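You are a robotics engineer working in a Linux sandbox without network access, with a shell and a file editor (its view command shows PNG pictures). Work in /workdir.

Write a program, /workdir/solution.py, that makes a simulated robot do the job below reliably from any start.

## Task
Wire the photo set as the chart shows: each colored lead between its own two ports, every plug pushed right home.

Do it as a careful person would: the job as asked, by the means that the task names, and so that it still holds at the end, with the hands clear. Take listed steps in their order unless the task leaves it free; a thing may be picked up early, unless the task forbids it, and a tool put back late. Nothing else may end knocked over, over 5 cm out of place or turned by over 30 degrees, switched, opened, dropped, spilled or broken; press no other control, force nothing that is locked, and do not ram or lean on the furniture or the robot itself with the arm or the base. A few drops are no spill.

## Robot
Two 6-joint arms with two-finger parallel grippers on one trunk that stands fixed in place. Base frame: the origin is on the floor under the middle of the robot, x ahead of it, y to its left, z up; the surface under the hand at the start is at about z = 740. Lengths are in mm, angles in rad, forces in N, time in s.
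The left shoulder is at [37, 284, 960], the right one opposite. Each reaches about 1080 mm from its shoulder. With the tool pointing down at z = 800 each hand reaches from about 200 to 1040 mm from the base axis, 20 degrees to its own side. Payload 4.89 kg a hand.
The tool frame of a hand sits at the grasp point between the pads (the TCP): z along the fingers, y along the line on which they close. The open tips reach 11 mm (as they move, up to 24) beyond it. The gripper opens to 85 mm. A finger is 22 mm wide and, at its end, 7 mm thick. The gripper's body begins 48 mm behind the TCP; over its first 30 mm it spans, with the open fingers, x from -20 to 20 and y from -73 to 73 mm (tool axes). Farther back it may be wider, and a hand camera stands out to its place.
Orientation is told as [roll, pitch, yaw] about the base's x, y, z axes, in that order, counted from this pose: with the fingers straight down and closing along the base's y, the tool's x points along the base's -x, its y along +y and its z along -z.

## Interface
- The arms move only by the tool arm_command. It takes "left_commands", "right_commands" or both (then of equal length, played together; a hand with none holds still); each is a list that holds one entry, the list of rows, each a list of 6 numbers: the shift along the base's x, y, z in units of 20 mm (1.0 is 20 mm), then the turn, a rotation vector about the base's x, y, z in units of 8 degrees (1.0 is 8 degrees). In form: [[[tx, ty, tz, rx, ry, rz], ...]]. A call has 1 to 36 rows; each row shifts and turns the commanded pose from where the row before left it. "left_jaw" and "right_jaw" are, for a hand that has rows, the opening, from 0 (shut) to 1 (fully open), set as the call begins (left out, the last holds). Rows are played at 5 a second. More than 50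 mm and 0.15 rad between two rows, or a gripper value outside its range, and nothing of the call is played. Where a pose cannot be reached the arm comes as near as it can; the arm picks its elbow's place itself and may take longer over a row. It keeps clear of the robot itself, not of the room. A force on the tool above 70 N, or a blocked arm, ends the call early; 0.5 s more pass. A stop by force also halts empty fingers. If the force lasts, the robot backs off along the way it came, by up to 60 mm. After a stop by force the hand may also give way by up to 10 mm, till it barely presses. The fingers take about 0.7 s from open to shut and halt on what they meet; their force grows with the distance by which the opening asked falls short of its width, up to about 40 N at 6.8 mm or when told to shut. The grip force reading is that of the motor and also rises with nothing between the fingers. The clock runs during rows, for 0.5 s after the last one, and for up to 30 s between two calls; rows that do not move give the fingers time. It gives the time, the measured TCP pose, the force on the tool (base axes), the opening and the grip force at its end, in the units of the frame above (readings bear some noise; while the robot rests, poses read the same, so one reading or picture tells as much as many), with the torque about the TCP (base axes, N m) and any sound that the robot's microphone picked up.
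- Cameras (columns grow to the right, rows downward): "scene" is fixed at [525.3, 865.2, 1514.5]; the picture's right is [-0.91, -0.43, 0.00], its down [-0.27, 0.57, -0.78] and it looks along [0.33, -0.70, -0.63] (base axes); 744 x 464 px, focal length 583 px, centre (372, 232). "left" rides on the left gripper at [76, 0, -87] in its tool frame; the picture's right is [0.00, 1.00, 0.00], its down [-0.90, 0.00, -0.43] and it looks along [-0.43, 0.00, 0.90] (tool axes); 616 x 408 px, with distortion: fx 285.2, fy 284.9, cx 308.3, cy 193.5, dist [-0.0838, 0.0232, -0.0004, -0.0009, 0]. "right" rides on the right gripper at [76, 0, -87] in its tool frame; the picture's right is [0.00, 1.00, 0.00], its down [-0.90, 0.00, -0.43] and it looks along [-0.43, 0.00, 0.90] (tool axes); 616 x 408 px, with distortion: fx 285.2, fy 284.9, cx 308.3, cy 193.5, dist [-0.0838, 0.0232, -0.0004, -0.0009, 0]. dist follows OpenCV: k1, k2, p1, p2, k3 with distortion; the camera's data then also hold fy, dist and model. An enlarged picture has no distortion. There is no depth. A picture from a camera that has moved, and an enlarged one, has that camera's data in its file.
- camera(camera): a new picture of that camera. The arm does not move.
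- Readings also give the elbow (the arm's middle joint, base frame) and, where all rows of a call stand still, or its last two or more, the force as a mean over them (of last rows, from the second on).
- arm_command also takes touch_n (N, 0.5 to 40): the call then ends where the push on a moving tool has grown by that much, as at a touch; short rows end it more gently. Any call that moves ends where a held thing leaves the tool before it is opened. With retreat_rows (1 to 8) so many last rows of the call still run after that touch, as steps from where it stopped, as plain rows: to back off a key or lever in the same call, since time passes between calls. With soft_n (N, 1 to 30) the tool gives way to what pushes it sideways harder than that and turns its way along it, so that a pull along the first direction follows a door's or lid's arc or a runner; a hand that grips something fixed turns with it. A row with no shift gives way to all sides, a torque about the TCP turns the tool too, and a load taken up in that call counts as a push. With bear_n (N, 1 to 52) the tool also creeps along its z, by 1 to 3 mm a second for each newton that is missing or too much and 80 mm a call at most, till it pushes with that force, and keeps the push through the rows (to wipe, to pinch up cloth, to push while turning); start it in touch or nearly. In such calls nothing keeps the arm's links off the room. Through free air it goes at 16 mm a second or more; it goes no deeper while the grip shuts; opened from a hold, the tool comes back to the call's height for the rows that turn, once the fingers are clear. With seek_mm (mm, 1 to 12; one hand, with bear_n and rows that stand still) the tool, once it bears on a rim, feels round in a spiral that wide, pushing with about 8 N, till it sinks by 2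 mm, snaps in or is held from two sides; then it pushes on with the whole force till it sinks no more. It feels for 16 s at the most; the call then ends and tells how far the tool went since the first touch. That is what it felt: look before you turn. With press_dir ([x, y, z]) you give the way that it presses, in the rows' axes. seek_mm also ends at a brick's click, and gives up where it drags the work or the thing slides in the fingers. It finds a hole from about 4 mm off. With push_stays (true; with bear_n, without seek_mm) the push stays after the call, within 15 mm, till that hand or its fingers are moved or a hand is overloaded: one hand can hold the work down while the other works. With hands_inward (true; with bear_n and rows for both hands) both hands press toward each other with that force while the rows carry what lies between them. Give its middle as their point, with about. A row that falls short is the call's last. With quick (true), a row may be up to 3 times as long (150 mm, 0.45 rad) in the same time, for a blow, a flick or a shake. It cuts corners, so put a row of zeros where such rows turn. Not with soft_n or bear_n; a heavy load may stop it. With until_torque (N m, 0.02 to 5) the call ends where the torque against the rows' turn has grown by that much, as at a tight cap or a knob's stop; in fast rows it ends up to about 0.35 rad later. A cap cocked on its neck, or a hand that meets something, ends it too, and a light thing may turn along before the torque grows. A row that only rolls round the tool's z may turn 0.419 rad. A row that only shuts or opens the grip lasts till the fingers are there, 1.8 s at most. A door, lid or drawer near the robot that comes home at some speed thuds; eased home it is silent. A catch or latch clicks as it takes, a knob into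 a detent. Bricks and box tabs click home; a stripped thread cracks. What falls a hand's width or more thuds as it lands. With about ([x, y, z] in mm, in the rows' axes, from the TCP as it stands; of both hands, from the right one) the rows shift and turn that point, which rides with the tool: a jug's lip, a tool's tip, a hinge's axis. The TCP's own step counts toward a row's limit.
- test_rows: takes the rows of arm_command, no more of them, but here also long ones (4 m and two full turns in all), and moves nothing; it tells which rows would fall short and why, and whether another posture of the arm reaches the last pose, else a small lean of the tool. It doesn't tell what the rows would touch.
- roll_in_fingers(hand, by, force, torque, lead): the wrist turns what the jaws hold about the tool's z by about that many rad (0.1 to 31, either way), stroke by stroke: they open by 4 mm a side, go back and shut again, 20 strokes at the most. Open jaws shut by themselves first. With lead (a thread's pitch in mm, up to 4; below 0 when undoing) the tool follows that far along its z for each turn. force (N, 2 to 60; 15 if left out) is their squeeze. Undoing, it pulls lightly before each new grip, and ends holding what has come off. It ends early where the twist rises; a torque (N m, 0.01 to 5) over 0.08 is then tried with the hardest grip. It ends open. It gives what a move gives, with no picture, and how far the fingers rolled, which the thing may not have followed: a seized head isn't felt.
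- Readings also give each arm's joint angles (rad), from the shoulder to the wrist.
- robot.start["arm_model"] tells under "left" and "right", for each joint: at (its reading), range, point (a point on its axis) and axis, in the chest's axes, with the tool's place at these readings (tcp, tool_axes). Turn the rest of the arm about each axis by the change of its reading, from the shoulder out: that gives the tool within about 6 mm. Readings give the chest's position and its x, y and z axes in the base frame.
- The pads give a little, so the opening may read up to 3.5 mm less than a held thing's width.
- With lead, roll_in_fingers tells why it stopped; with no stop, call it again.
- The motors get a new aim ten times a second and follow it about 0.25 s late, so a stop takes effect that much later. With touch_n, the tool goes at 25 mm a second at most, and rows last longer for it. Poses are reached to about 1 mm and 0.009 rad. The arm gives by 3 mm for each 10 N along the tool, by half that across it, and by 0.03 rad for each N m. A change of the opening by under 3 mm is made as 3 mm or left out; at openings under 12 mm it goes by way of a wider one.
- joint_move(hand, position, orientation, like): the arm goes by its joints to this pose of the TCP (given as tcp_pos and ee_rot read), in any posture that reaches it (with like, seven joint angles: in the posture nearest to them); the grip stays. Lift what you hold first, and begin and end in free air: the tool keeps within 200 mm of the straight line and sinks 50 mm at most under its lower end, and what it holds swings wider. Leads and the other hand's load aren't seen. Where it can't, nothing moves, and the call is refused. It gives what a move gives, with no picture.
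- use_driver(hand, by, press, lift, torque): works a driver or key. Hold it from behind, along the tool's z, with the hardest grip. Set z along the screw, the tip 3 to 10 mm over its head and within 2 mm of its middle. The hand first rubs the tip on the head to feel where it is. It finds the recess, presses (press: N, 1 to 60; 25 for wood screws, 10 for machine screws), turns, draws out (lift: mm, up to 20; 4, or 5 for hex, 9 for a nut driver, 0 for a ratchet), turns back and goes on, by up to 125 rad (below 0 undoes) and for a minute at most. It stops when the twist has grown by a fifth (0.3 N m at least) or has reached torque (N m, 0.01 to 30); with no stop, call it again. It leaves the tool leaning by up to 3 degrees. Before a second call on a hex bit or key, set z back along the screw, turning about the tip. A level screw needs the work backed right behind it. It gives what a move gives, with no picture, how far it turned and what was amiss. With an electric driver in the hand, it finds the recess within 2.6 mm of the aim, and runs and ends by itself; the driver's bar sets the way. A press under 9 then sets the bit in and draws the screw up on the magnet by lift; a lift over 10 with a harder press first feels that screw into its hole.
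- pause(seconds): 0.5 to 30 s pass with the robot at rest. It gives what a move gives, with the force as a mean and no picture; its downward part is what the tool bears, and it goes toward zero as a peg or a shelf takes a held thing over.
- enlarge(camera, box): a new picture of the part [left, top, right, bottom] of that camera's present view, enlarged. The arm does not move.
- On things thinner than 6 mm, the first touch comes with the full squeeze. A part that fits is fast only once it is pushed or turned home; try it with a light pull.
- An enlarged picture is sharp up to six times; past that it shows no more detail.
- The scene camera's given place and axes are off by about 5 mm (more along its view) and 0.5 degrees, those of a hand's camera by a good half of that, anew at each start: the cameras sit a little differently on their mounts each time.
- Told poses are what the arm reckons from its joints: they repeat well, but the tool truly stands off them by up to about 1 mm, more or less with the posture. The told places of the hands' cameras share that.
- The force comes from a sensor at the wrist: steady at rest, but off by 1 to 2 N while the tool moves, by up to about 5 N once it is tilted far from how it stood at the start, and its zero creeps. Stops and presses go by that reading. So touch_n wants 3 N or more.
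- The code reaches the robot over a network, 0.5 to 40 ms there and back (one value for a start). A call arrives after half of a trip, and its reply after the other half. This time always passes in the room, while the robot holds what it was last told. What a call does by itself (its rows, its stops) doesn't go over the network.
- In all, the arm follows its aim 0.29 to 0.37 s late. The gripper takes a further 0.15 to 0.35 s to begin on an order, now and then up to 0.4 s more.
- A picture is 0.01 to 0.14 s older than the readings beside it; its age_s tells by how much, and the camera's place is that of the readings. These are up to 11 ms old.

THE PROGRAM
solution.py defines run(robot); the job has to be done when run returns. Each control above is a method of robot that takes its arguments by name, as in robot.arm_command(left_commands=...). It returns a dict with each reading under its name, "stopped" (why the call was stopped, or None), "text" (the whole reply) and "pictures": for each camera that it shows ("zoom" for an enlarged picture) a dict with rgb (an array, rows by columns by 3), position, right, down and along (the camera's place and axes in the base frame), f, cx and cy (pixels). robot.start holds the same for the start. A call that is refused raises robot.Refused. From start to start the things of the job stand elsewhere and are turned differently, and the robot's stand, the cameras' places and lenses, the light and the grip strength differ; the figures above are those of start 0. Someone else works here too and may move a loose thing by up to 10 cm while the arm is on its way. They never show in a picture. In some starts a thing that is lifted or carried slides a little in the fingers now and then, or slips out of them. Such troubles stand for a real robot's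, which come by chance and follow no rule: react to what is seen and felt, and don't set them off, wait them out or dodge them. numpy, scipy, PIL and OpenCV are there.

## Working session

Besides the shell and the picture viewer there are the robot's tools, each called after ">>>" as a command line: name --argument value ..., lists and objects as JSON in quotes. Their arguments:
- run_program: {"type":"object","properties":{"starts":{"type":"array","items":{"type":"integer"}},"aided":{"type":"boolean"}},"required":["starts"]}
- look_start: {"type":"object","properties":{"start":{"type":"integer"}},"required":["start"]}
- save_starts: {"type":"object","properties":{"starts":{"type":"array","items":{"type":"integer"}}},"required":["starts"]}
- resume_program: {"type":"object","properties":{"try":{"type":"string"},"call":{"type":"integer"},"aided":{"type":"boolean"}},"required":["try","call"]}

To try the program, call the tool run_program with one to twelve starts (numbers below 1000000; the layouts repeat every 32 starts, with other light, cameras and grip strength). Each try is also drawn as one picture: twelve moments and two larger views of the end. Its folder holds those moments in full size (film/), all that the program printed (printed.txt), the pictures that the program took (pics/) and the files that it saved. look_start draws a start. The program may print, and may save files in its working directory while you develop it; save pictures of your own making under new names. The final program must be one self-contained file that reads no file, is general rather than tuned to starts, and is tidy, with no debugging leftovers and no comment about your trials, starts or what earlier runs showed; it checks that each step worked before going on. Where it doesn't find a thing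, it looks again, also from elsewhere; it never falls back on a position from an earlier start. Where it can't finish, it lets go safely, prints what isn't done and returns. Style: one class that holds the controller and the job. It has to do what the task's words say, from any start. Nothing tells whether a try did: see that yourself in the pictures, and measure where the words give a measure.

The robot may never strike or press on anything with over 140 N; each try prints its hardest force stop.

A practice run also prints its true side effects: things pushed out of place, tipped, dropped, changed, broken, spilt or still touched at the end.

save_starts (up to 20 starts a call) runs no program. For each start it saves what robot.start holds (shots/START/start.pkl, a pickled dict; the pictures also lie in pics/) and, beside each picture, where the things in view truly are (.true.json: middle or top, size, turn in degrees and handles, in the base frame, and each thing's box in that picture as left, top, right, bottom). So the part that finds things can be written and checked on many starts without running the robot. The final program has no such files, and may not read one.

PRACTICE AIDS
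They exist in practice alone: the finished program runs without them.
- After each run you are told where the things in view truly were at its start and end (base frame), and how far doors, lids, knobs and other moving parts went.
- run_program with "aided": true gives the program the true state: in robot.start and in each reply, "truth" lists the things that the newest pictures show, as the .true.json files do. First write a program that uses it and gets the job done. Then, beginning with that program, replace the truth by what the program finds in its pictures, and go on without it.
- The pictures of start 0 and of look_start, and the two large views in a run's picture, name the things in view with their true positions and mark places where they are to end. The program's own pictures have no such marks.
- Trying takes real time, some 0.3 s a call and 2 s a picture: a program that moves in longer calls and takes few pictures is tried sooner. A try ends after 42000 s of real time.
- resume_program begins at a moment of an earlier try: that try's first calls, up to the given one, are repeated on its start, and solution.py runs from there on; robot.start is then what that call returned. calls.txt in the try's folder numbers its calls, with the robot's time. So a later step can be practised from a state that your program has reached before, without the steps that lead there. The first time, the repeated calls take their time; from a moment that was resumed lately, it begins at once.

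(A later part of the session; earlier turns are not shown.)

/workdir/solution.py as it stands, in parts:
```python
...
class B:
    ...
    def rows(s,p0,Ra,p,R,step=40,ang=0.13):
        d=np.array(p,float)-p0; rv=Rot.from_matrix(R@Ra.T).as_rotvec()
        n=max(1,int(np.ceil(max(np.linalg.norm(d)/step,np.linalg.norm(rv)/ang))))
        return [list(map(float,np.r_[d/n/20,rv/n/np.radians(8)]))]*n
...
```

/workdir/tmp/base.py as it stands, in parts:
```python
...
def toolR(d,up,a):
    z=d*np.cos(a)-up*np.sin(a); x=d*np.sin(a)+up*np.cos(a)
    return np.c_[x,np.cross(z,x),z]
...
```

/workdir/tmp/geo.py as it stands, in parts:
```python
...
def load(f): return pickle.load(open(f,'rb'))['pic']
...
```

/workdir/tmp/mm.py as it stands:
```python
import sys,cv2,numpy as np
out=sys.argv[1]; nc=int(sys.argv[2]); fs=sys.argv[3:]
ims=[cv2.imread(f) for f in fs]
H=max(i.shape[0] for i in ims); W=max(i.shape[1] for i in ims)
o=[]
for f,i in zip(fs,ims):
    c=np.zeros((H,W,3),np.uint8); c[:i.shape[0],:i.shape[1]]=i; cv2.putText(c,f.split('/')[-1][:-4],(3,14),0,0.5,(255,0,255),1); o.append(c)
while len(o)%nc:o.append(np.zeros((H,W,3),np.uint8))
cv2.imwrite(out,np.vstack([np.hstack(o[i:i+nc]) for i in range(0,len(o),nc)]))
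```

>>> run_program --starts '[0]' --aided true

```text
start 0: the program ran to its end; ended at 41 s after 25 calls; force stops 1, the hardest at 97 N; side effects: none; picture: runs/006_start0/film.png
truly, at the start (base frame, mm): yellow lead middle [821.0, 275.0, 742.0]; yellow plug middle [775.0, 147.0, 746.0], turned 172.0 degrees; yellow plug middle [829.0, 139.0, 746.0], turned 172.0 degrees; green lead middle [724.0, 285.0, 742.0]; green plug middle [679.0, 156.0, 746.0], turned 172.0 degrees; green plug middle [733.0, 149.0, 746.0], turned 172.0 degrees; red lead middle [665.0, -322.0, 742.0]; red plug middle [652.0, -187.0, 746.0], turned -6.0 degrees; red plug middle [705.0, -193.0, 746.0], turned -6.0 degrees; blue lead middle [817.0, -377.0, 742.0]; blue plug middle [795.0, -242.0, 746.0], turned -2.0 degrees; blue plug middle [849.0, -244.0, 746.0], turned -2.0 degrees
truly, at the end (base frame, mm): yellow lead middle [821.0, 275.0, 742.0]; yellow plug middle [775.0, 147.0, 746.0], turned 172.0 degrees; yellow plug middle [829.0, 139.0, 746.0], turned 172.0 degrees; green lead middle [726.0, 283.0, 742.0]; green plug middle [679.0, 156.0, 746.0], turned 172.0 degrees; green plug middle [732.0, 146.0, 746.0], turned 170.0 degrees; red lead middle [665.0, -322.0, 742.0]; red plug middle [652.0, -187.0, 746.0], turned -6.0 degrees; red plug middle [705.0, -193.0, 746.0], turned -6.0 degrees; blue lead middle [817.0, -377.0, 742.0]; blue plug middle [795.0, -242.0, 746.0], turned -2.0 degrees; blue plug middle [849.0, -244.0, 746.0], turned -2.0 degrees
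0] w 29.9 t 5.7
move left [831.4 156.  884.4] -> [763.1 262.1 909.8] rot err [ 0.0331 -0.223  -1.8709] F [-1.1, 0.1, -0.4] w 29.9 t 7.6
move left [831.4 156.  774.4] -> [762.5 261.1 907.5] rot err [ 0.0348 -0.2234 -1.8522] F [-1.3, 0.2, -0.1] w 29.9 t 8.5
move left [831.4 156.  764.4] -> [762.2 257.6 900.8] rot err [ 0.0437 -0.2252 -1.7701] F [-0.9, -0.2, -0.5] w 29.9 t 10.6
grip 0.0 30.3 [-1.0, 0.0, -0.6]
[-187.34937225  -97.14138721   50.41143289]
move left [762.3 257.7 980.8] -> [761.  258.2 910.2] rot err [-0.0008 -0.0018 -0.    ] F [-1.3, -0.2, -0.8] w 0.0 t 13.7
    yellow plug [775.0, 147.0, 746.0] 172.0 90 [740.0, 753.0]
    yellow plug [829.0, 139.0, 746.0] 172.0 90 [740.0, 753.0]
    green plug [679.0, 156.0, 746.0] 172.0 90 [740.0, 753.0]
    green plug [733.0, 149.0, 746.0] 172.0 90 [740.0, 753.0]
    red plug [652.0, -187.0, 746.0] -6.0 90 [740.0, 753.0]
    red plug [705.0, -193.0, 746.0] -6.0 90 [740.0, 753.0]
    blue plug [795.0, -242.0, 746.0] -2.0 90 [740.0, 753.0]
    blue plug [849.0, -244.0, 746.0] -2.0 90 [740.0, 753.0]
move left [737.7 276.8 770.9] -> [737.9 277.6 771.9] rot err [ 0.0016  0.0022 -0.0028] F [0.5, -1.0, 0.8] w 0.0 t 16.9
STOP stopped in row 4 (left hand): the force on the tool passed its limit at 97 N (the readings are from after the stop); the commanded pose is now the measured one
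move left [737.7 276.8 704.9] -> [738.1 277.1 765.6] rot err [ 0.003  -0.0448 -0.0025] F [-2.4, -2.5, 6.6] w 0.0 t 18.5
time: 35.8
 None [918.28140168 182.04288279 848.73361629] [-1.7, 3.7, 10.0] [0.23, 0.05, 0.15]
{'stopped': None, 'time': 35.8, "left joints allow a turn about the tool's z of": [2.967, -2.967], 'the left tool went since the first touch': [5.3, 2.3, 0.0], 'stops so far': '1, the hardest at 97 N', 'pictures': {}}
move left [704.1 279.1 810.8] -> [704.8 277.3 807.1] rot err [-0.0038  0.007  -0.0003] F [0.4, -1.5, 0.5] w 29.9 t 39.5
move left [654.1 279.1 930.8] -> [653.4 278.5 930.2] rot err [ 0.0015 -0.      0.0013] F [0.4, -1.5, 0.4] w 29.9 t 41.0
    yellow plug [775.0, 147.0, 746.0] 172.0 90 [740.0, 753.0]
    yellow plug [829.0, 139.0, 746.0] 172.0 90 [740.0, 753.0]
    green plug [679.0, 156.0, 746.0] 172.0 90 [740.0, 753.0]
    green plug [732.0, 146.0, 746.0] 170.0 90 [740.0, 753.0]
    red plug [652.0, -187.0, 746.0] -6.0 90 [740.0, 753.0]
    red plug [705.0, -193.0, 746.0] -6.0 90 [740.0, 753.0]
    blue plug [795.0, -242.0, 746.0] -2.0 90 [740.0, 753.0]
    blue plug [849.0, -244.0, 746.0] -2.0 90 [740.0, 753.0]
```

```bash
cd /workdir; head -8 runs/006_start0/printed.txt;  python3 tmp/mm.py tmp/v.png 2 runs/006_start0/a[01].png
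```

```text
move left [740 300 920] -> [739.8 300.  919.7] rot err [-0.0013 -0.0006  0.0027] F [-0.7, -0.1, 0.0] w 13.3 t 2.3
move left [740 300 920] -> [739.8 300.  919.6] rot err [-0.004   0.0004 -0.0038] F [0.1, 0.5, 0.0] w 29.9 t 5.7
move left [831.4 156.  884.4] -> [763.1 262.1 909.8] rot err [ 0.0331 -0.223  -1.8709] F [-1.1, 0.1, -0.4] w 29.9 t 7.6
move left [831.4 156.  774.4] -> [762.5 261.1 907.5] rot err [ 0.0348 -0.2234 -1.8522] F [-1.3, 0.2, -0.1] w 29.9 t 8.5
move left [831.4 156.  764.4] -> [762.2 257.6 900.8] rot err [ 0.0437 -0.2252 -1.7701] F [-0.9, -0.2, -0.5] w 29.9 t 10.6
grip 0.0 30.3 [-1.0, 0.0, -0.6]
[-187.34937225  -97.14138721   50.41143289]
move left [762.3 257.7 980.8] -> [761.  258.2 910.2] rot err [-0.0008 -0.0018 -0.    ] F [-1.3, -0.2, -0.8] w 0.0 t 13.7
```

View /workdir/tmp/v.png

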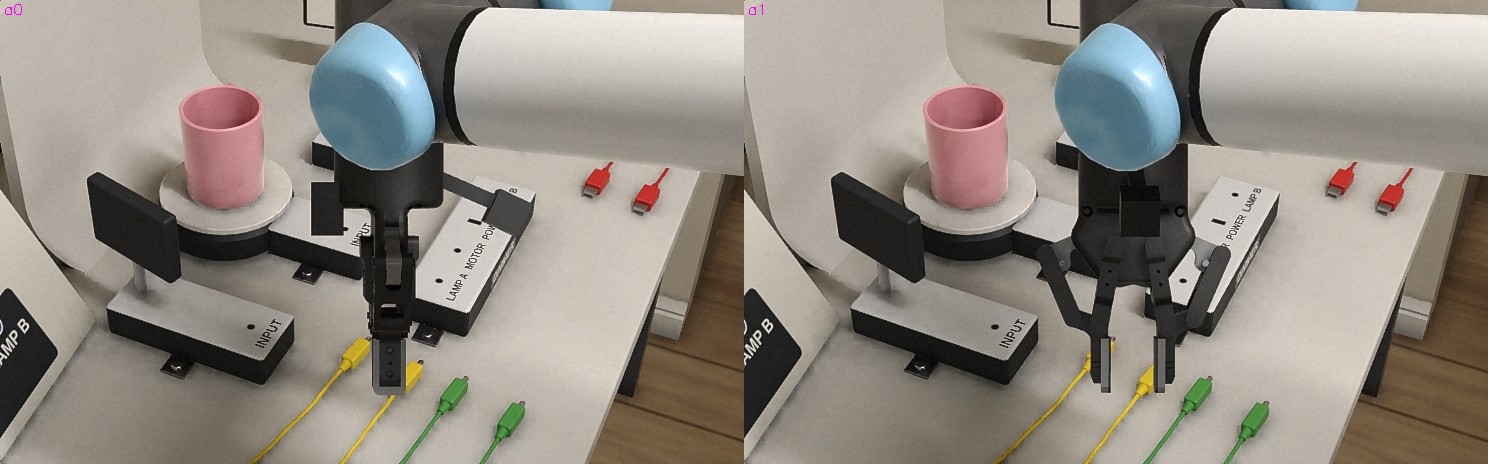

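```bash
cd /workdir; cat > tmp/kin.py <<'E'
import numpy as np
from scipy.spatial.transform import Rotation as Rot
def rot(axis,a):
    x,y,z=axis; K=np.array([[0,-z,y],[z,0,-x],[-y,x,0]]); return np.eye(3)+np.sin(a)*K+(1-np.cos(a))*K@K
class Arm:
    def __init__(s,start,h):
        m=start['arm_model'][h]; C=np.array(start['chest axes']).T; o=np.array(start['chest position'])
        s.idx=[0,1,3,4,5,6]
        s.at=np.array(m['at'])[s.idx]; s.rng=np.array(m['range'])[s.idx]
        s.pt=np.array(m['point'])[s.idx]@C.T+o; ax=np.array(m['axis'])[s.idx]@C.T; s.ax=ax/np.linalg.norm(ax,axis=1)[:,None]
        s.tcp=C@np.array(m['tcp'])+o; s.R=C@np.array(m['tool_axes']).T
    def fk(s,q):
        R=np.eye(3);t=np.zeros(3);P=[];A=[]
        for i in range(6):
            P.append(R@s.pt[i]+t);A.append(R@s.ax[i])
            Ri=rot(s.ax[i],q[i]-s.at[i]); t=t+R@(s.pt[i]-Ri@s.pt[i]); R=R@Ri
        return R@s.tcp+t,R@s.R,np.array(P),np.array(A)
    def ik(s,p,R,q):
        q=np.array(q,float)
        for it in range(40):
            p1,R1,P,A=s.fk(q)
            e=np.r_[p-p1,200*Rot.from_matrix(R@R1.T).as_rotvec()]
            if np.linalg.norm(e)<0.1: return q
            J=np.r_[np.cross(A,p1-P).T,200*A.T]
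            dq=np.linalg.solve(J.T@J+4*np.eye(6),J.T@e)
            q+=dq*min(1,0.4/np.abs(dq).max())
        return None
E
cat > tmp/t1.py <<'E'
import pickle
from kin import *
from base import *
np.set_printoptions(precision=2,suppress=True,linewidth=160)
st=pickle.load(open('../shots/0/start.pkl','rb'))
L=Arm(st,'left');Rr=Arm(st,'right')
for f in ['a0','a1','a2','a3','b0']:
    s=pickle.load(open(f'../runs/006_start0/{f}.pkl','rb'))['state']
    q=np.array(s['left_joint angles'])[L.idx]
    print(f,q,L.fk(q)[0],s['left_tcp_pos'])
a=np.radians(38)
for nm,A,sg in [('L',L,1),('R',Rr,-1)]:
  for yaw in [-40,0,40]:
    d=rot(Z,np.radians(yaw))@np.array([0,-sg,0.])
    for p in [(650,100*sg,765),(880,100*sg,765),(860,370*sg,765)]:
        print(nm,'pick',yaw,p,A.ik(np.array(p,float),toolR(d,Z,a),A.at))
  for ang in [-90,-45,0,45,90]:
    u=rot(Z,np.radians(ang))@np.array([-1.,0,0])
    for p in [(930,-100*sg,810),(930,50*sg,810),(930,250*sg,810),(790,-100*sg,810)]:
        print(nm,'ins',u,p,A.ik(np.array(p,float),toolR(-Z,u,a),A.at))
E
cd tmp; python3 t1.py
```

```text
a0 [0.16 0.81 1.03 1.41 2.11 0.72] [739.96 299.64 919.69] [739.8, 300.0, 919.7]
a1 [ 0.16  0.81  1.03  1.42  2.11 -0.85] [739.89 299.61 919.52] [739.8, 300.0, 919.6]
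a2 [ 0.08  1.31  0.06  0.65  1.7  -0.25] [761.73 257.   900.83] [762.3, 257.7, 900.8]
a3 [ 0.08  1.32  0.02  0.63  1.7  -0.25] [761.03 258.48 909.19] [761.0, 258.2, 910.2]
b0 [0.02 0.82 1.97 3.49 1.58 0.01] [738.   277.17 764.53] [738.1, 277.1, 765.6]
L pick -40 (650, 100, 765) [0.06 0.91 1.34 1.59 0.89 0.69]
L pick -40 (880, 100, 765) None
L pick -40 (860, 370, 765) None
L pick 0 (650, 100, 765) [-0.01  0.79  1.85  2.63  0.66  1.56]
L pick 0 (880, 100, 765) [-0.01  1.16  0.98  2.14  0.66  1.56]
L pick 0 (860, 370, 765) [-0.34  1.08  1.04  1.72  0.73  1.05]
L pick 40 (650, 100, 765) [0.08 0.88 2.06 3.67 0.98 2.59]
L pick 40 (880, 100, 765) [0.06 1.11 1.34 3.17 0.96 2.56]
L pick 40 (860, 370, 765) [-0.34  0.99  1.54  2.95  0.74  2.12]
L ins [-0.  1.  0.] (930, -100, 810) None
L ins [-0.  1.  0.] (930, 50, 810) [ 0.1   1.27  0.53  1.88  0.91 -1.45]
L ins [-0.  1.  0.] (930, 250, 810) [-0.13  1.15  0.74  1.79  0.91 -1.74]
L ins [-0.  1.  0.] (790, -100, 810) [ 0.31  1.05  1.03  2.32  0.94 -1.19]
L ins [-0.71  0.71  0.  ] (930, -100, 810) [ 0.34  1.29  0.62  2.53  1.3  -0.36]
L ins [-0.71  0.71  0.  ] (930, 50, 810) [ 0.17  1.1   1.02  2.69  1.21 -0.51]
L ins [-0.71  0.71  0.  ] (930, 250, 810) [-0.09  0.99  1.24  2.69  1.08 -0.76]
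L ins [-0.71  0.71  0.  ] (790, -100, 810) [ 0.41  0.99  1.27  2.89  1.34 -0.3 ]
L ins [-1.  0.  0.] (930, -100, 810) [0.47 1.38 0.45 2.43 1.86 0.38]
L ins [-1.  0.  0.] (930, 50, 810) [0.31 1.12 0.99 2.75 1.76 0.25]
L ins [-1.  0.  0.] (930, 250, 810) [0.05 0.98 1.3  2.95 1.6  0.04]
L ins [-1.  0.  0.] (790, -100, 810) [0.56 1.04 1.15 2.78 1.9  0.46]
L ins [-0.71 -0.71  0.  ] (930, -100, 810) None
L ins [-0.71 -0.71  0.  ] (930, 50, 810) [0.41 1.33 0.47 2.08 2.18 1.1 ]
L ins [-0.71 -0.71  0.  ] (930, 250, 810) [0.18 1.08 1.04 2.53 2.1  0.85]
L ins [-0.71 -0.71  0.  ] (790, -100, 810) [0.63 1.22 0.65 1.99 2.23 1.38]
L ins [-0. -1.  0.] (930, -100, 810) None
L ins [-0. -1.  0.] (930, 50, 810) None
L ins [-0. -1.  0.] (930, 250, 810) None
L ins [-0. -1.  0.] (790, -100, 810) None
R pick -40 (650, -100, 765) [0.08 0.88 2.06 3.67 0.98 2.59]
R pick -40 (880, -100, 765) [0.06 1.11 1.34 3.17 0.96 2.56]
R pick -40 (860, -370, 765) [-0.34  0.99  1.54  2.95  0.74  2.12]
R pick 0 (650, -100, 765) [-0.01  0.79  1.85  2.63  0.66  1.56]
R pick 0 (880, -100, 765) [-0.01  1.16  0.98  2.14  0.66  1.56]
R pick 0 (860, -370, 765) [-0.34  1.08  1.04  1.72  0.73  1.05]
R pick 40 (650, -100, 765) [0.06 0.91 1.33 1.59 0.89 0.69]
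R pick 40 (880, -100, 765) None
R pick 40 (860, -370, 765) None
R ins [-0.  1.  0.] (930, 100, 810) None
R ins [-0.  1.  0.] (930, -50, 810) None
R ins [-0.  1.  0.] (930, -250, 810) None
R ins [-0.  1.  0.] (790, 100, 810) None
R ins [-0.71  0.71  0.  ] (930, 100, 810) None
R ins [-0.71  0.71  0.  ] (930, -50, 810) [0.41 1.33 0.47 2.08 2.18 1.1 ]
R ins [-0.71  0.71  0.  ] (930, -250, 810) [0.18 1.08 1.03 2.53 2.1  0.85]
R ins [-0.71  0.71  0.  ] (790, 100, 810) [0.63 1.22 0.64 1.99 2.23 1.38]
R ins [-1.  0.  0.] (930, 100, 810) [0.47 1.38 0.44 2.43 1.86 0.38]
R ins [-1.  0.  0.] (930, -50, 810) [0.31 1.12 0.99 2.75 1.76 0.25]
R ins [-1.  0.  0.] (930, -250, 810) [0.05 0.98 1.3  2.95 1.6  0.04]
R ins [-1.  0.  0.] (790, 100, 810) [0.56 1.04 1.15 2.78 1.9  0.46]
R ins [-0.71 -0.71  0.  ] (930, 100, 810) [ 0.34  1.3   0.62  2.53  1.3  -0.36]
R ins [-0.71 -0.71  0.  ] (930, -50, 810) [ 0.17  1.1   1.02  2.69  1.21 -0.51]
R ins [-0.71 -0.71  0.  ] (930, -250, 810) [-0.09  0.99  1.24  2.69  1.08 -0.76]
R ins [-0.71 -0.71  0.  ] (790, 100, 810) [ 0.41  0.99  1.27  2.89  1.34 -0.3 ]
R ins [-0. -1.  0.] (930, 100, 810) None
R ins [-0. -1.  0.] (930, -50, 810) [ 0.1   1.28  0.53  1.88  0.91 -1.45]
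R ins [-0. -1.  0.] (930, -250, 810) [-0.13  1.15  0.74  1.79  0.91 -1.74]
R ins [-0. -1.  0.] (790, 100, 810) [ 0.31  1.05  1.03  2.32  0.94 -1.19]
```

```bash
cd /workdir; cat tmp/kin.py > tmp/base2.py; cat >> tmp/base2.py <<'E'
import cv2, pickle
np.set_printoptions(precision=2,suppress=True,linewidth=160)
R0=np.diag([-1.,1.,-1.]); Z=np.array([0,0,1.])
def rpy2R(r): return Rot.from_euler('xyz',r).as_matrix()@R0
class B:
    def __init__(s,robot):
        s.r=robot; s.last=robot.start; s.n=0
        s.A={h:Arm(robot.start if 'arm_model' in robot.start else pickle.load(open('/workdir/shots/0/start.pkl','rb')),h) for h in('left','right')}
    def pose(s,h): return np.array(s.last[h+'_tcp_pos'],float), rpy2R(s.last[h+'_ee_rot'])
    def q(s,h): return np.array(s.last[h+'_joint angles'])[[0,1,3,4,5,6]]
    def play(s,h,path,jaw=None,**k):
        p0,Ra=s.pose(h); rows=[]
        for p,R in path:
            rows.append(list(map(float,np.r_[(p-p0)/20,Rot.from_matrix(R@Ra.T).as_rotvec()/np.radians(8)]))); p0,Ra=p,R
        while rows:
            a={h+'_commands':[rows[:36]]}; rows=rows[36:]
            if jaw is not None:a[h+'_jaw']=jaw
            s.last=s.r.arm_command(**a,**k)
            if s.last['stopped']: print('STOP',s.last['stopped']); break
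        p1,R1=s.pose(h)
        print('move',h,np.round(p,1),'err',p1-p,np.round(Rot.from_matrix(R1@R.T).as_rotvec()*1000),'F',s.last[h+'_contact_force'],'w',s.last[h+'_grip_width'],'t',s.last['time'])
        if np.linalg.norm(p1-p)>8 and not k: raise RuntimeError('short '+s.last['text'])
    def move(s,h,p,R=None,jaw=None,step=40,ang=0.13,**k):
        p0,Ra=s.pose(h); p=np.array(p,float)
        if R is None:R=Ra
        rv=Rot.from_matrix(R@Ra.T).as_rotvec()
        n=max(1,int(np.ceil(max(np.linalg.norm(p-p0)/step,np.linalg.norm(rv)/ang))))
        path=[(p0+(p-p0)*i/n,Rot.from_rotvec(rv*i/n).as_matrix()@Ra) for i in range(1,n+1)]
        q=s.q(h)
        for a,b in path:
            q=s.A[h].ik(a,b,q)
            if q is None: raise RuntimeError('no ik')
        s.play(h,path,jaw,**k)
    def go(s,h,p,R,jaw=None,zmin=0):
        A=s.A[h]; p=np.array(p,float); q0=s.q(h); q1=A.ik(p,R,A.at)
        if q1 is None: raise RuntimeError('no ik')
        n=max(2,int(np.abs(q1-q0).sum()/0.1))
        path=[A.fk(q0+(q1-q0)*i/n)[:2] for i in range(1,n)]+[(p,R)]
        print('min z',min(a[2] for a,b in path))
        s.play(h,path,jaw)
    def save(s,pic,name):
        pickle.dump(dict(pic=pic,state={k:v for k,v in s.last.items() if k!='pictures'}),open(name+'.pkl','wb'))
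        cv2.imwrite(name+'.png',pic['rgb'][:,:,::-1])
    def cam(s,c,name):
        r=s.r.camera(camera=c); p=r['pictures'][c]; s.save(p,name); return p
    def zoom(s,c,box,name):
        r=s.r.enlarge(camera=c,box=[int(b) for b in box]); p=r['pictures']['zoom']; s.save(p,name); return p
    def zoomat(s,c,P,half,name):
        p=s.r.start['pictures']['scene']
        v=np.array(P)-p['position']; u=p['cx']+p['f']*(v@p['right'])/(v@p['along']); w=p['cy']+p['f']*(v@p['down'])/(v@p['along'])
        return s.zoom(c,[max(0,u-half*1.5),max(0,w-half),min(744,u+half*1.5),min(464,w+half)],name)
    def truth(s,col=''):
        r=s.r.camera(camera='scene')
        T=[t for t in r['truth'] if 'plug' in t['name'] and col in t['name']]
        for t in T: print('   ',t['name'],t['centre'],t.get('yaw'),t.get('tilt'),t.get('foot_top_z'))
        return T
def toolR(d,up,a):
    z=d*np.cos(a)-up*np.sin(a); x=d*np.sin(a)+up*np.cos(a)
    return np.c_[x,np.cross(z,x),z]
def pick(b,h,centre,yaw,a,w=13):
    d=np.array([np.cos(np.radians(yaw+90)),np.sin(np.radians(yaw+90)),0])
    front=np.array([centre[0],centre[1],746.5])+11*d
    R=toolR(d,Z,a)
    corner=front-16*d; corner[2]=741.0
    p=corner-R@np.array([-11,0,24.])
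    b.go(h,p+[0,0,110],R,jaw=(w+18)/85)
    b.move(h,p+[0,0,10],R)
    b.move(h,p,R,step=4)
    b.last=b.r.arm_command(**{h+'_commands':[[[0]*6]*4],h+'_jaw':0})
    print('grip',b.last[h+'_grip_width'],b.last[h+'_gripper_force'],b.last[h+'_contact_force'])
    p1,R1=b.pose(h)
    return R1.T@(front+9*d-p1)
def insert(b,h,tip,port,u,a,tag,force=30):
    R=toolR(-Z,np.array(u,float),a)
    p=np.array(port)-R@tip
    b.go(h,p+[0,0,60],R)
    b.move(h,p+[0,0,3],R,step=20)
    b.cam(h,tag+'0')
    b.zoomat('scene',port,50,tag+'1')
    b.last=b.r.arm_command(**{h+'_commands':[[[0]*6]*3]},bear_n=force,seek_mm=5,press_dir=[0,0,-1])
    print( b.last['stopped'], b.pose(h)[0]+b.pose(h)[1]@tip, b.last[h+'_contact_force'],b.last[h+'_wrist_torque'])
    print({k:v for k,v in b.last.items() if not k.startswith(('left_','right_','chest','text','truth'))})
    b.cam(h,tag+'2')
    b.zoomat('scene',port,50,tag+'3')
    b.last=b.r.arm_command(**{h+'_commands':[[[0]*6]*4],h+'_jaw':30/85})
    p,R=b.pose(h)
    b.move(h,p-R[:,2]*60)
    b.move(h,p-R[:,2]*60+[-50,0,100])
E
cat tmp/base2.py > solution.py; cat >> solution.py <<'E'
def run(robot):
    b=B(robot)
    a=np.radians(38)
    tip=pick(b,'left',[829,139],172,a)
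    print(tip)
    b.cam('left','a2')
    b.move('left',b.pose('left')[0]+[0,0,80],step=20)
    b.cam('left','a3')
    b.truth('yellow')
    insert(b,'left',tip,[916.4,179.7,776.5],[-1,0,0],a,'b')
    b.truth('yellow')
    b.zoomat('scene',[830,200,760],100,'b4')
E
```

```text
(no output)
```

>>> run_program --starts '[0]' --aided true

```text
start 0: the program ran to its end; ended at 34 s after 21 calls; force stops 0; side effects: none; picture: runs/007_start0/film.png
truly, at the start (base frame, mm): yellow lead middle [821.0, 275.0, 742.0]; yellow plug middle [775.0, 147.0, 746.0], turned 172.0 degrees; yellow plug middle [829.0, 139.0, 746.0], turned 172.0 degrees; green lead middle [724.0, 285.0, 742.0]; green plug middle [679.0, 156.0, 746.0], turned 172.0 degrees; green plug middle [733.0, 149.0, 746.0], turned 172.0 degrees; red lead middle [665.0, -322.0, 742.0]; red plug middle [652.0, -187.0, 746.0], turned -6.0 degrees; red plug middle [705.0, -193.0, 746.0], turned -6.0 degrees; blue lead middle [817.0, -377.0, 742.0]; blue plug middle [795.0, -242.0, 746.0], turned -2.0 degrees; blue plug middle [849.0, -244.0, 746.0], turned -2.0 degrees
truly, at the end (base frame, mm): yellow lead middle [915.0, 236.0, 783.0]; yellow plug middle [768.0, 153.0, 746.0], turned -29.0 degrees; yellow plug middle [915.0, 180.0, 784.0], turned 90.0 degrees; green lead middle [724.0, 285.0, 742.0]; green plug middle [679.0, 156.0, 746.0], turned 172.0 degrees; green plug middle [733.0, 149.0, 746.0], turned 172.0 degrees; red lead middle [665.0, -322.0, 742.0]; red plug middle [652.0, -187.0, 746.0], turned -6.0 degrees; red plug middle [705.0, -193.0, 746.0], turned -6.0 degrees; blue lead middle [817.0, -377.0, 742.0]; blue plug middle [795.0, -242.0, 746.0],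 turned -2.0 degrees; blue plug middle [849.0, -244.0, 746.0], turned -2.0 degrees; sample mug middle [1033.0, 2.0, 830.0], turned -70.0 degrees; wiring chart middle [1132.0, 425.0, 873.0], turned -83.0 degrees
min z 874.4439936974898
move left [831.4 156.  874.4] err [ 0.41  0.13 -0.04] [ 0. -1. -2.] F [-3.3, -2.1, -0.3] w 30.9 t 8.8
move left [831.4 156.  774.4] err [0.51 0.03 0.16] [-3. -1. -3.] F [-2.7, -2.4, -0.6] w 30.9 t 10.1
move left [831.4 156.  764.4] err [-0.79 -0.27 -0.14] [ 0. -1.  7.] F [-2.7, -2.6, 0.1] w 30.9 t 11.4
grip 12.9 39.6 [-2.7, -2.4, 0.3]
[ 8.63 -0.49 39.92]
move left [830.6 155.7 844.3] err [ 0.3  0.  -0.2] [0. 0. 0.] F [-3.0, -2.3, -0.9] w 12.9 t 14.8
    yellow plug [775.0, 147.0, 746.0] 172.0 90 [740.0, 753.0]
    yellow plug [829.0, 139.0, 827.0] 172.0 90 [820.0, 833.0]
min z 810.3655249627544
move left [898.6 180.2 873.3] err [-0.42  0.31  0.43] [ 3. -2.  6.] F [0.1, -1.3, -0.2] w 13.3 t 22.9
move left [898.6 180.2 816.3] err [-0.22  0.41  0.13] [ 2. -2. -4.] F [0.5, -1.1, 0.4] w 13.3 t 24.2
stopped in row 3 (left hand): it sank and bears again, or is held from two sides; the commanded pose is now the measured one [916.6  179.22 764.13] [-2.8, -2.4, 4.7] [0.13, -0.03, 0.1]
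{'stopped': 'stopped in row 3 (left hand): it sank and bears again, or is held from two sides; the commanded pose is now the measured one', 'time': 29.4, "left joints allow a turn about the tool's z of": [3.142, -2.793], 'the left tool went since the first touch': [-1.5, 0.1, -6.4], 'heard': 'snap', 'stopped in row 3 (left hand)': 'it sank and bears again, or is held from two sides; the commanded pose is now the measured one', 'pictures': {}}
move left [857.  180.  844.9] err [-0.05 -0.24 -1.23] [-0. -3.  0.] F [0.1, -1.5, 0.7] w 29.6 t 33.1
move left [807.  180.  944.9] err [ 0.15  0.36 -0.13] [ 0.  3. -0.] F [-0.2, -1.7, 0.3] w 29.6 t 34.4
    yellow plug [768.0, 153.0, 746.0] -29.0 90 [740.0, 753.0]
    yellow plug [915.0, 180.0, 784.0] 90.0 0 [765.0, 804.0]
```

```bash
cd /workdir; python3 tmp/mm.py tmp/v.png 2 runs/007_start0/{a3,b0,b1,b2,b3,b4}.png
```

```text
(no output)
```

View /workdir/tmp/v.png

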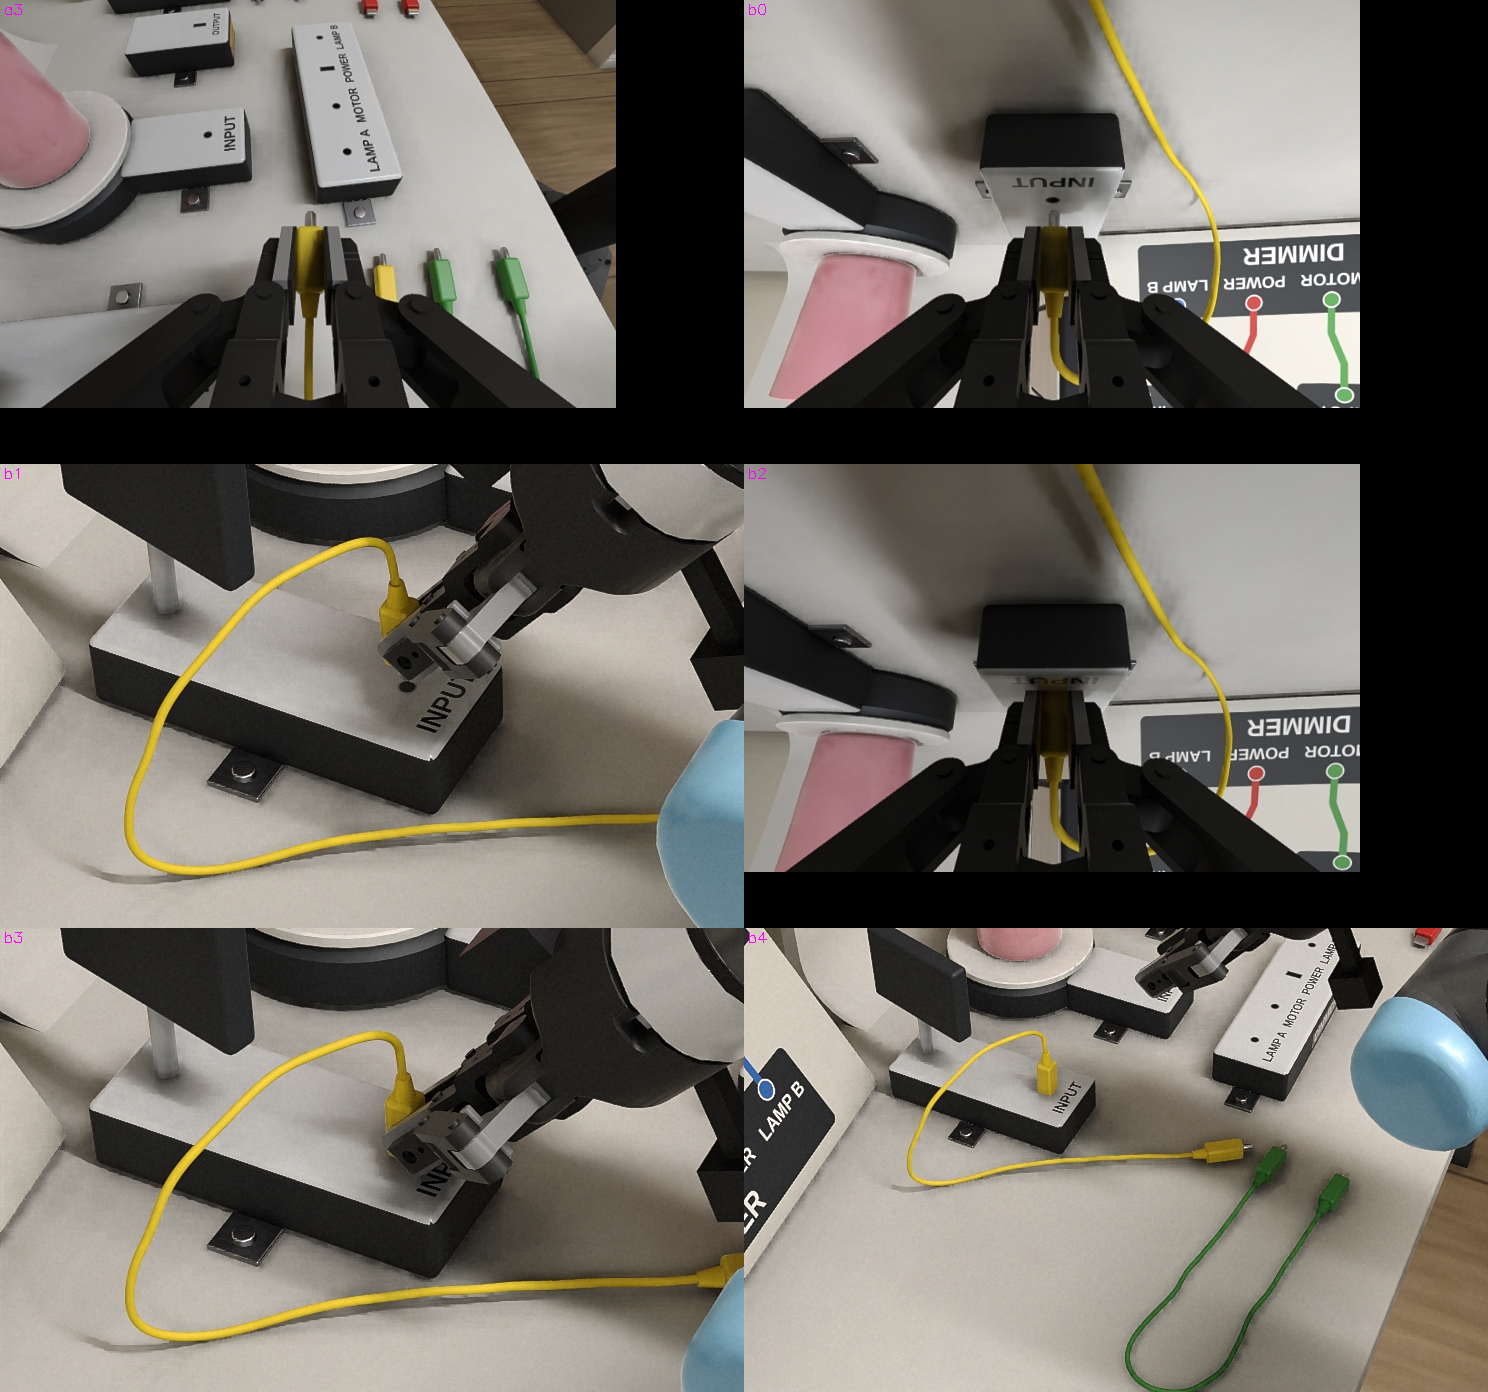

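```bash
cd /workdir; cat >> tmp/base2.py <<'E'
CAM=np.array([76,0,-87.])
def view(target,dist,yaw,pitch,off=0.25):
    R=rot(Z,np.radians(yaw))@rot([0,1,0],np.radians(pitch))@R0
    ang=np.arctan2(0.43,0.9)-off
    ray=R@np.array([-np.sin(ang),0,np.cos(ang)])
    return np.array(target)-dist*ray-R@CAM,R
E
cat tmp/base2.py > solution.py; cat >> solution.py <<'E'
import time,json
def run(robot):
    t0=time.time()
    b=B(robot)
    for h,sg in(('left',1),('right',-1)):
        b.go(h,[560,420*sg,1020],R0)
    for h,sg in(('left',1),('right',-1)):
        V=[((850,30*sg,774),370,0,-18),((850,30*sg,774),330,-50*sg,-22),((850,30*sg,774),300,35*sg,-12),((850,30*sg,774),280,-20*sg,-40),
           ((780,260*sg,745),380,0,0),((780,260*sg,745),330,-60*sg,-15),((780,260*sg,745),330,50*sg,-15)]
        for i,v in enumerate(V):
            p,R=view(*v)
            try: b.go(h,p,R)
            except RuntimeError as e: print('fail',i,p); continue
            r=robot.camera(camera=h); b.last.update({k:v for k,v in r.items() if k=='truth'}); b.save(r['pictures'][h],f'{h}{i}')
        b.go(h,[560,420*sg,1020],R0)
    print('real',time.time()-t0)
E
cat > tmp/t1.py <<'E'
from base2 import *
st=pickle.load(open('../shots/0/start.pkl','rb'))
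L=Arm(st,'left');sg=1
V=[((850,30*sg,774),370,0,-18),((850,30*sg,774),330,-50*sg,-22),((850,30*sg,774),300,35*sg,-12),((850,30*sg,774),280,-20*sg,-40),
           ((780,260*sg,745),380,0,0),((780,260*sg,745),330,-60*sg,-15),((780,260*sg,745),330,50*sg,-15)]
for v in V:
    p,R=view(*v); print(p,L.ik(p,R,L.at))
E
cd tmp; python3 t1.py
```

```text
[ 768.58   30.   1037.68] [0.37 0.63 1.11 2.03 1.68 0.35]
[800.05  89.52 997.89] [ 0.18  0.62  1.24  2.17  1.33 -0.65]
[828.85  15.19 980.42] [0.38 0.95 0.63 1.69 1.75 0.98]
[752.16  65.61 931.6 ] [ 0.29  0.59  1.7   2.99  1.53 -0.05]
[ 782.1   260.   1030.75] [0.04 0.59 1.08 1.67 1.57 0.04]
[755.08 303.16 976.7 ] [-0.11  0.46  1.48  2.05  1.33 -1.14]
[747.96 221.82 976.7 ] [0.17 0.52 1.39 2.05 1.8  1.03]
```

>>> run_program --starts '[0,1,3,6,7,12,17,19,24,25,29,30]' --aided true

```text
start 0: the program ran to its end; ended at 111 s after 34 calls; force stops 0; side effects: none; picture: runs/008_start0/film.png
truly, at the start (base frame, mm): yellow lead middle [821.0, 275.0, 742.0]; yellow plug middle [775.0, 147.0, 746.0], turned 172.0 degrees; yellow plug middle [829.0, 139.0, 746.0], turned 172.0 degrees; green lead middle [724.0, 285.0, 742.0]; green plug middle [679.0, 156.0, 746.0], turned 172.0 degrees; green plug middle [733.0, 149.0, 746.0], turned 172.0 degrees; red lead middle [665.0, -322.0, 742.0]; red plug middle [652.0, -187.0, 746.0], turned -6.0 degrees; red plug middle [705.0, -193.0, 746.0], turned -6.0 degrees; blue lead middle [817.0, -377.0, 742.0]; blue plug middle [795.0, -242.0, 746.0], turned -2.0 degrees; blue plug middle [849.0, -244.0, 746.0], turned -2.0 degrees
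truly, at the end (base frame, mm): yellow lead middle [821.0, 275.0, 742.0]; yellow plug middle [775.0, 147.0, 746.0], turned 172.0 degrees; yellow plug middle [829.0, 139.0, 746.0], turned 172.0 degrees; green lead middle [724.0, 285.0, 742.0]; green plug middle [679.0, 156.0, 746.0], turned 172.0 degrees; green plug middle [733.0, 149.0, 746.0], turned 172.0 degrees; red lead middle [665.0, -322.0, 742.0]; red plug middle [652.0, -187.0, 746.0], turned -6.0 degrees; red plug middle [705.0, -193.0, 746.0], turned -6.0 degrees; blue lead middle [817.0, -377.0, 742.0]; blue plug middle [795.0, -242.0, 746.0], turned -2.0 degrees; blue plug middle [849.0, -244.0, 746.0], turned -2.0 degrees
min z 1020.0
move left [ 560.  420. 1020.] err [ 0.1 -0.3 -0.2] [-2.  0.  0.] F [0.4, -0.2, -0.1] w 85.3 t 3.1
min z 1020.0
move right [ 560. -420. 1020.] err [0.2 0.  0.3] [ 0. -2.  0.] F [0.4, 0.1, 0.0] w 85.3 t 6.2
min z 1022.0595759555488
move left [ 768.6   30.  1037.7] err [-0.18  0.3   0.32] [-0. -2. -2.] F [0.3, -0.1, 0.1] w 85.3 t 12.6
min z 997.8947791564939
move left [800.1  89.5 997.9] err [-0.15  0.38  0.21] [ 4. -2.  2.] F [-0.3, -1.1, 0.3] w 85.3 t 16.9
min z 980.4152168928199
move left [828.8  15.2 980.4] err [ 0.05 -0.49 -0.72] [-1. -2. -2.] F [0.8, 0.4, 0.0] w 85.3 t 24.9
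min z 931.2513654173983
move left [752.2  65.6 931.6] err [-0.06 -0.51  0.1 ] [-5.  2.  3.] F [-0.1, -2.0, 0.5] w 85.3 t 34.3
min z 932.8215005678621
move left [ 782.1  260.  1030.7] err [-0.1   0.6  -0.05] [-2. -2. -0.] F [0.6, 0.2, -0.3] w 85.3 t 39.6
min z 976.6956519653704
move left [755.1 303.2 976.7] err [-0.08 -0.06  1.  ] [ 2. -4. -3.] F [0.0, -0.2, 0.3] w 85.3 t 45.1
min z 970.9002331710487
move left [748.  221.8 976.7] err [ 0.64  0.18 -0.4 ] [-5.  2. -0.] F [0.4, 1.0, -0.1] w 85.3 t 51.9
min z 978.8659638789552
move left [ 560.  420. 1020.] err [-0.1 -0.5  0.2] [3. 0. 0.] F [0.5, -0.1, -0.2] w 85.3 t 58.6
min z 1021.9648577057869
move right [ 768.6  -30.  1037.7] err [ 0.42 -0.1  -0.18] [-3. -2.  3.] F [0.5, -0.2, -0.1] w 85.3 t 64.9
min z 997.8947791564939
move right [800.1 -89.5 997.9] err [-0.35 -0.08  0.51] [-6.  7. -5.] F [-0.3, 0.0, 0.5] w 85.3 t 69.2
min z 980.4152168928199
move right [828.8 -15.2 980.4] err [-0.55  0.69 -0.22] [-2. -3.  6.] F [0.4, -0.8, -0.7] w 85.3 t 77.2
min z 931.1958594892163
move right [752.2 -65.6 931.6] err [ 0.54 -0.09  0.5 ] [ 3. -4. -4.] F [1.0, -0.5, -0.4] w 85.3 t 86.6
min z 931.675311801418
move right [ 782.1 -260.  1030.7] err [-0.5  -0.1  -0.25] [ 2.  5. -5.] F [0.1, 0.0, -0.6] w 85.3 t 91.9
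min z 976.6956519653704
move right [ 755.1 -303.2  976.7] err [0.62 0.26 0.1 ] [ 2. -3.  3.] F [-0.1, -0.3, 0.0] w 85.3 t 97.4
min z 970.1562740694658
move right [ 748.  -221.8  976.7] err [ 0.14 -0.08  0.3 ] [0. 3. 1.] F [0.3, 0.0, -1.0] w 85.3 t 104.2
min z 979.571260082359
move right [ 560. -420. 1020.] err [-0.4 -0.5 -1.2] [ 2. -5. -5.] F [-0.2, 0.1, -0.6] w 85.3 t 110.9
real 85.45881915092468

start 1: the program ran to its end; ended at 109 s after 34 calls; force stops 0; side effects: none; picture: runs/008_start1/film.png
truly, at the start (base frame, mm): yellow lead middle [826.0, 288.0, 743.0]; yellow plug middle [829.0, 172.0, 746.0], turned 168.0 degrees; yellow plug middle [881.0, 160.0, 746.0], turned 171.0 degrees; green lead middle [796.0, 361.0, 742.0]; green plug middle [774.0, 226.0, 746.0], turned -177.0 degrees; green plug middle [828.0, 229.0, 747.0], turned -178.0 degrees; red lead middle [630.0, -310.0, 742.0]; red plug middle [649.0, -176.0, 746.0], turned -20.0 degrees; red plug middle [700.0, -194.0, 746.0], turned -20.0 degrees; blue lead middle [802.0, -302.0, 742.0]; blue plug middle [796.0, -166.0, 746.0], turned -9.0 degrees; blue plug middle [850.0, -174.0, 746.0], turned -9.0 degrees
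truly, at the end (base frame, mm): yellow lead middle [826.0, 288.0, 743.0]; yellow plug middle [829.0, 172.0, 746.0], turned 168.0 degrees; yellow plug middle [881.0, 160.0, 746.0], turned 171.0 degrees; green lead middle [796.0, 361.0, 742.0]; green plug middle [774.0, 226.0, 746.0], turned -177.0 degrees; green plug middle [828.0, 229.0, 747.0], turned -178.0 degrees; red lead middle [630.0, -310.0, 742.0]; red plug middle [649.0, -176.0, 746.0], turned -20.0 degrees; red plug middle [700.0, -194.0, 746.0], turned -20.0 degrees; blue lead middle [802.0, -302.0, 742.0]; blue plug middle [796.0, -166.0, 746.0], turned -9.0 degrees; blue plug middle [850.0, -174.0, 746.0], turned -9.0 degrees
min z 1020.0
move left [ 560.  420. 1020.] err [-0.8  0.2  0.3] [-2. -2. -0.] F [0.6, -0.6, -0.7] w 85.3 t 3.6
min z 1020.0
move right [ 560. -420. 1020.] err [0.2 0.4 0.2] [ 1. -2. -2.] F [0.0, 0.8, -0.1] w 85.3 t 6.5
min z 1022.5035437186215
move left [ 768.6   30.  1037.7] err [ 0.32  0.7  -0.08] [7. 0. 2.] F [0.0, 1.1, 0.2] w 85.3 t 12.6
min z 997.8947791564939
move left [800.1  89.5 997.9] err [-0.25 -0.32  0.51] [-5.  6. -1.] F [-0.3, 0.6, 0.8] w 85.3 t 16.9
min z 980.4152168928199
move left [828.8  15.2 980.4] err [ 0.15 -0.19 -0.22] [ 0. -4. -0.] F [0.4, 0.5, 0.0] w 85.3 t 24.7
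min z 931.2453650267269
move left [752.2  65.6 931.6] err [-0.26 -0.31 -0.2 ] [ 3. -1. -1.] F [0.4, 1.1, 0.5] w 85.3 t 33.9
min z 932.5223416363511
move left [ 782.1  260.  1030.7] err [-0.1   0.2   0.45] [-4.  0. -2.] F [0.5, -0.4, 0.2] w 85.3 t 39.1
min z 976.6956519653704
move left [755.1 303.2 976.7] err [ 0.12 -0.06 -0.3 ] [ 5. -5.  5.] F [0.1, 0.4, 0.6] w 85.3 t 44.6
min z 970.084961305021
move left [748.  221.8 976.7] err [1.04 0.18 0.4 ] [-6. -4. -3.] F [0.2, 0.6, 0.0] w 85.3 t 51.2
min z 979.396280095066
move left [ 560.  420. 1020.] err [-0.8  0.1 -1.4] [ 2. -4.  0.] F [0.6, -0.6, 0.3] w 85.3 t 57.8
min z 1022.068748689415
move right [ 768.6  -30.  1037.7] err [-0.18  0.1  -0.38] [-0.  0.  7.] F [0.0, 0.6, -0.4] w 85.3 t 64.0
min z 997.8947791564939
move right [800.1 -89.5 997.9] err [ 0.15 -0.48  0.11] [-3. -0. -2.] F [-0.3, 1.3, -0.4] w 85.3 t 68.3
min z 980.4152168928199
move right [828.8 -15.2 980.4] err [-0.15  0.69 -0.22] [ 1. -0. -5.] F [0.5, 0.3, 0.2] w 85.3 t 76.1
min z 931.2347545786872
move right [752.2 -65.6 931.6] err [ 0.24 -0.29 -0.2 ] [ 1. -3.  4.] F [-0.3, 1.6, -0.6] w 85.3 t 85.3
min z 932.6462583769012
move right [ 782.1 -260.  1030.7] err [-0.5   0.3   0.05] [ 2. -2. -2.] F [0.2, -0.3, 0.4] w 85.3 t 90.5
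min z 976.6956519653704
move right [ 755.1 -303.2  976.7] err [0.62 0.06 0.6 ] [-3. -6.  1.] F [0.1, 0.6, -0.5] w 85.3 t 96.0
min z 970.5969314376041
move right [ 748.  -221.8  976.7] err [0.64 0.02 0.  ] [ 1. -2.  3.] F [0.4, -0.3, 0.1] w 85.3 t 102.6
min z 978.5105384099826
move right [ 560. -420. 1020.] err [-1.3 -0.1 -0.1] [-2. -2. -3.] F [-0.4, -0.3, 0.6] w 85.3 t 109.2
real 81.716379404068

start 3: the program ran to its end; ended at 111 s after 34 calls; force stops 0; side effects: none; picture: runs/008_start3/film.png
truly, at the start (base frame, mm): yellow lead middle [848.0, 371.0, 742.0]; yellow plug middle [791.0, 248.0, 746.0], turned 166.0 degrees; yellow plug middle [843.0, 236.0, 746.0], turned 166.0 degrees; green lead middle [616.0, 254.0, 740.0]; green plug middle [655.0, 124.0, 746.0], turned -152.0 degrees; green plug middle [703.0, 149.0, 746.0], turned -152.0 degrees; red lead middle [796.0, -279.0, 742.0]; red plug middle [715.0, -170.0, 746.0], turned 25.0 degrees; red plug middle [764.0, -147.0, 746.0], turned 25.0 degrees; blue lead middle [862.0, -283.0, 744.0]; blue plug middle [811.0, -170.0, 746.0], turned 29.0 degrees; blue plug middle [858.0, -144.0, 746.0], turned 29.0 degrees
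truly, at the end (base frame, mm): yellow lead middle [848.0, 371.0, 742.0]; yellow plug middle [791.0, 248.0, 746.0], turned 166.0 degrees; yellow plug middle [843.0, 236.0, 746.0], turned 166.0 degrees; green lead middle [616.0, 254.0, 740.0]; green plug middle [655.0, 124.0, 746.0], turned -152.0 degrees; green plug middle [703.0, 149.0, 746.0], turned -152.0 degrees; red lead middle [796.0, -279.0, 742.0]; red plug middle [715.0, -170.0, 746.0], turned 25.0 degrees; red plug middle [764.0, -147.0, 746.0], turned 25.0 degrees; blue lead middle [862.0, -283.0, 744.0]; blue plug middle [811.0, -170.0, 746.0], turned 29.0 degrees; blue plug middle [858.0, -144.0, 746.0], turned 29.0 degrees
min z 1020.0
move left [ 560.  420. 1020.] err [ 0.2  0.3 -0.1] [-2.  0. -2.] F [0.7, -0.6, 0.0] w 85.1 t 2.2
min z 1020.0
move right [ 560. -420. 1020.] err [-0.4  0.3 -0.7] [2. 0. 0.] F [0.2, 0.4, 0.2] w 85.1 t 6.1
min z 1022.055786475719
move left [ 768.6   30.  1037.7] err [ 0.22  0.1  -0.08] [2. 1. 1.] F [0.1, -1.0, -0.7] w 85.1 t 12.4
min z 997.8947791564939
move left [800.1  89.5 997.9] err [-0.25  0.28 -0.29] [-4. -1. -1.] F [-0.4, -1.7, -1.4] w 85.1 t 16.7
min z 980.4152168928199
move left [828.8  15.2 980.4] err [-0.05 -0.69 -0.02] [-4.  2.  2.] F [-0.1, -0.8, 0.3] w 85.1 t 24.6
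min z 931.2199262586502
move left [752.2  65.6 931.6] err [ 0.14 -0.11  0.4 ] [0. 0. 3.] F [0.0, -3.4, -1.3] w 85.1 t 34.1
min z 933.569949867259
move left [ 782.1  260.  1030.7] err [-0.1  -0.3  -0.55] [-0. -7. -5.] F [0.4, -0.3, -0.1] w 85.1 t 39.4
min z 976.6956519653704
move left [755.1 303.2 976.7] err [0.42 0.04 0.2 ] [3. 6. 4.] F [-0.1, -0.7, -1.0] w 85.1 t 45.0
min z 970.5456515721905
move left [748.  221.8 976.7] err [-0.46  0.48 -0.1 ] [-1. -4. -1.] F [-0.1, 0.0, 0.7] w 85.1 t 51.7
min z 979.3062263791153
move left [ 560.  420. 1020.] err [-0.1 -0.5 -0.4] [ 2. -4. -2.] F [0.9, -0.7, 0.2] w 85.1 t 58.5
min z 1021.7319541988878
move right [ 768.6  -30.  1037.7] err [ 0.42 -0.3   0.32] [-2.  3. -4.] F [0.1, 0.1, 0.1] w 85.1 t 64.8
min z 997.8947791564939
move right [800.1 -89.5 997.9] err [-0.35 -0.48  0.21] [8. 2. 1.] F [-0.3, -0.1, -0.3] w 85.1 t 69.1
min z 980.4152168928199
move right [828.8 -15.2 980.4] err [ 0.25  0.39 -0.22] [-3.  4.  8.] F [1.0, 0.6, 0.1] w 85.1 t 77.1
min z 931.2170954625781
move right [752.2 -65.6 931.6] err [ 0.04  0.31 -0.2 ] [ 2. -2. -2.] F [0.8, 0.1, -0.4] w 85.1 t 86.5
min z 933.1585754428604
move right [ 782.1 -260.  1030.7] err [-0.5  -0.1  -0.45] [5. 3. 1.] F [0.2, 0.8, -0.6] w 85.1 t 91.8
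min z 976.6956519653704
move right [ 755.1 -303.2  976.7] err [ 0.22 -0.24  1.  ] [-2. -6. -6.] F [-0.1, 0.1, 0.1] w 85.1 t 97.4
min z 970.9089792430304
move right [ 748.  -221.8  976.7] err [ 0.24  0.52 -0.5 ] [ 1. -5. -0.] F [0.8, 0.5, -0.3] w 85.1 t 104.2
min z 978.2268630475252
move right [ 560. -420. 1020.] err [ 0.3  0.  -0.3] [-6. -2.  2.] F [0.2, 0.6, -0.3] w 85.1 t 110.9
real 88.02393865585327

start 6: the program ran to its end; ended at 111 s after 34 calls; force stops 0; side effects: none; picture: runs/008_start6/film.png
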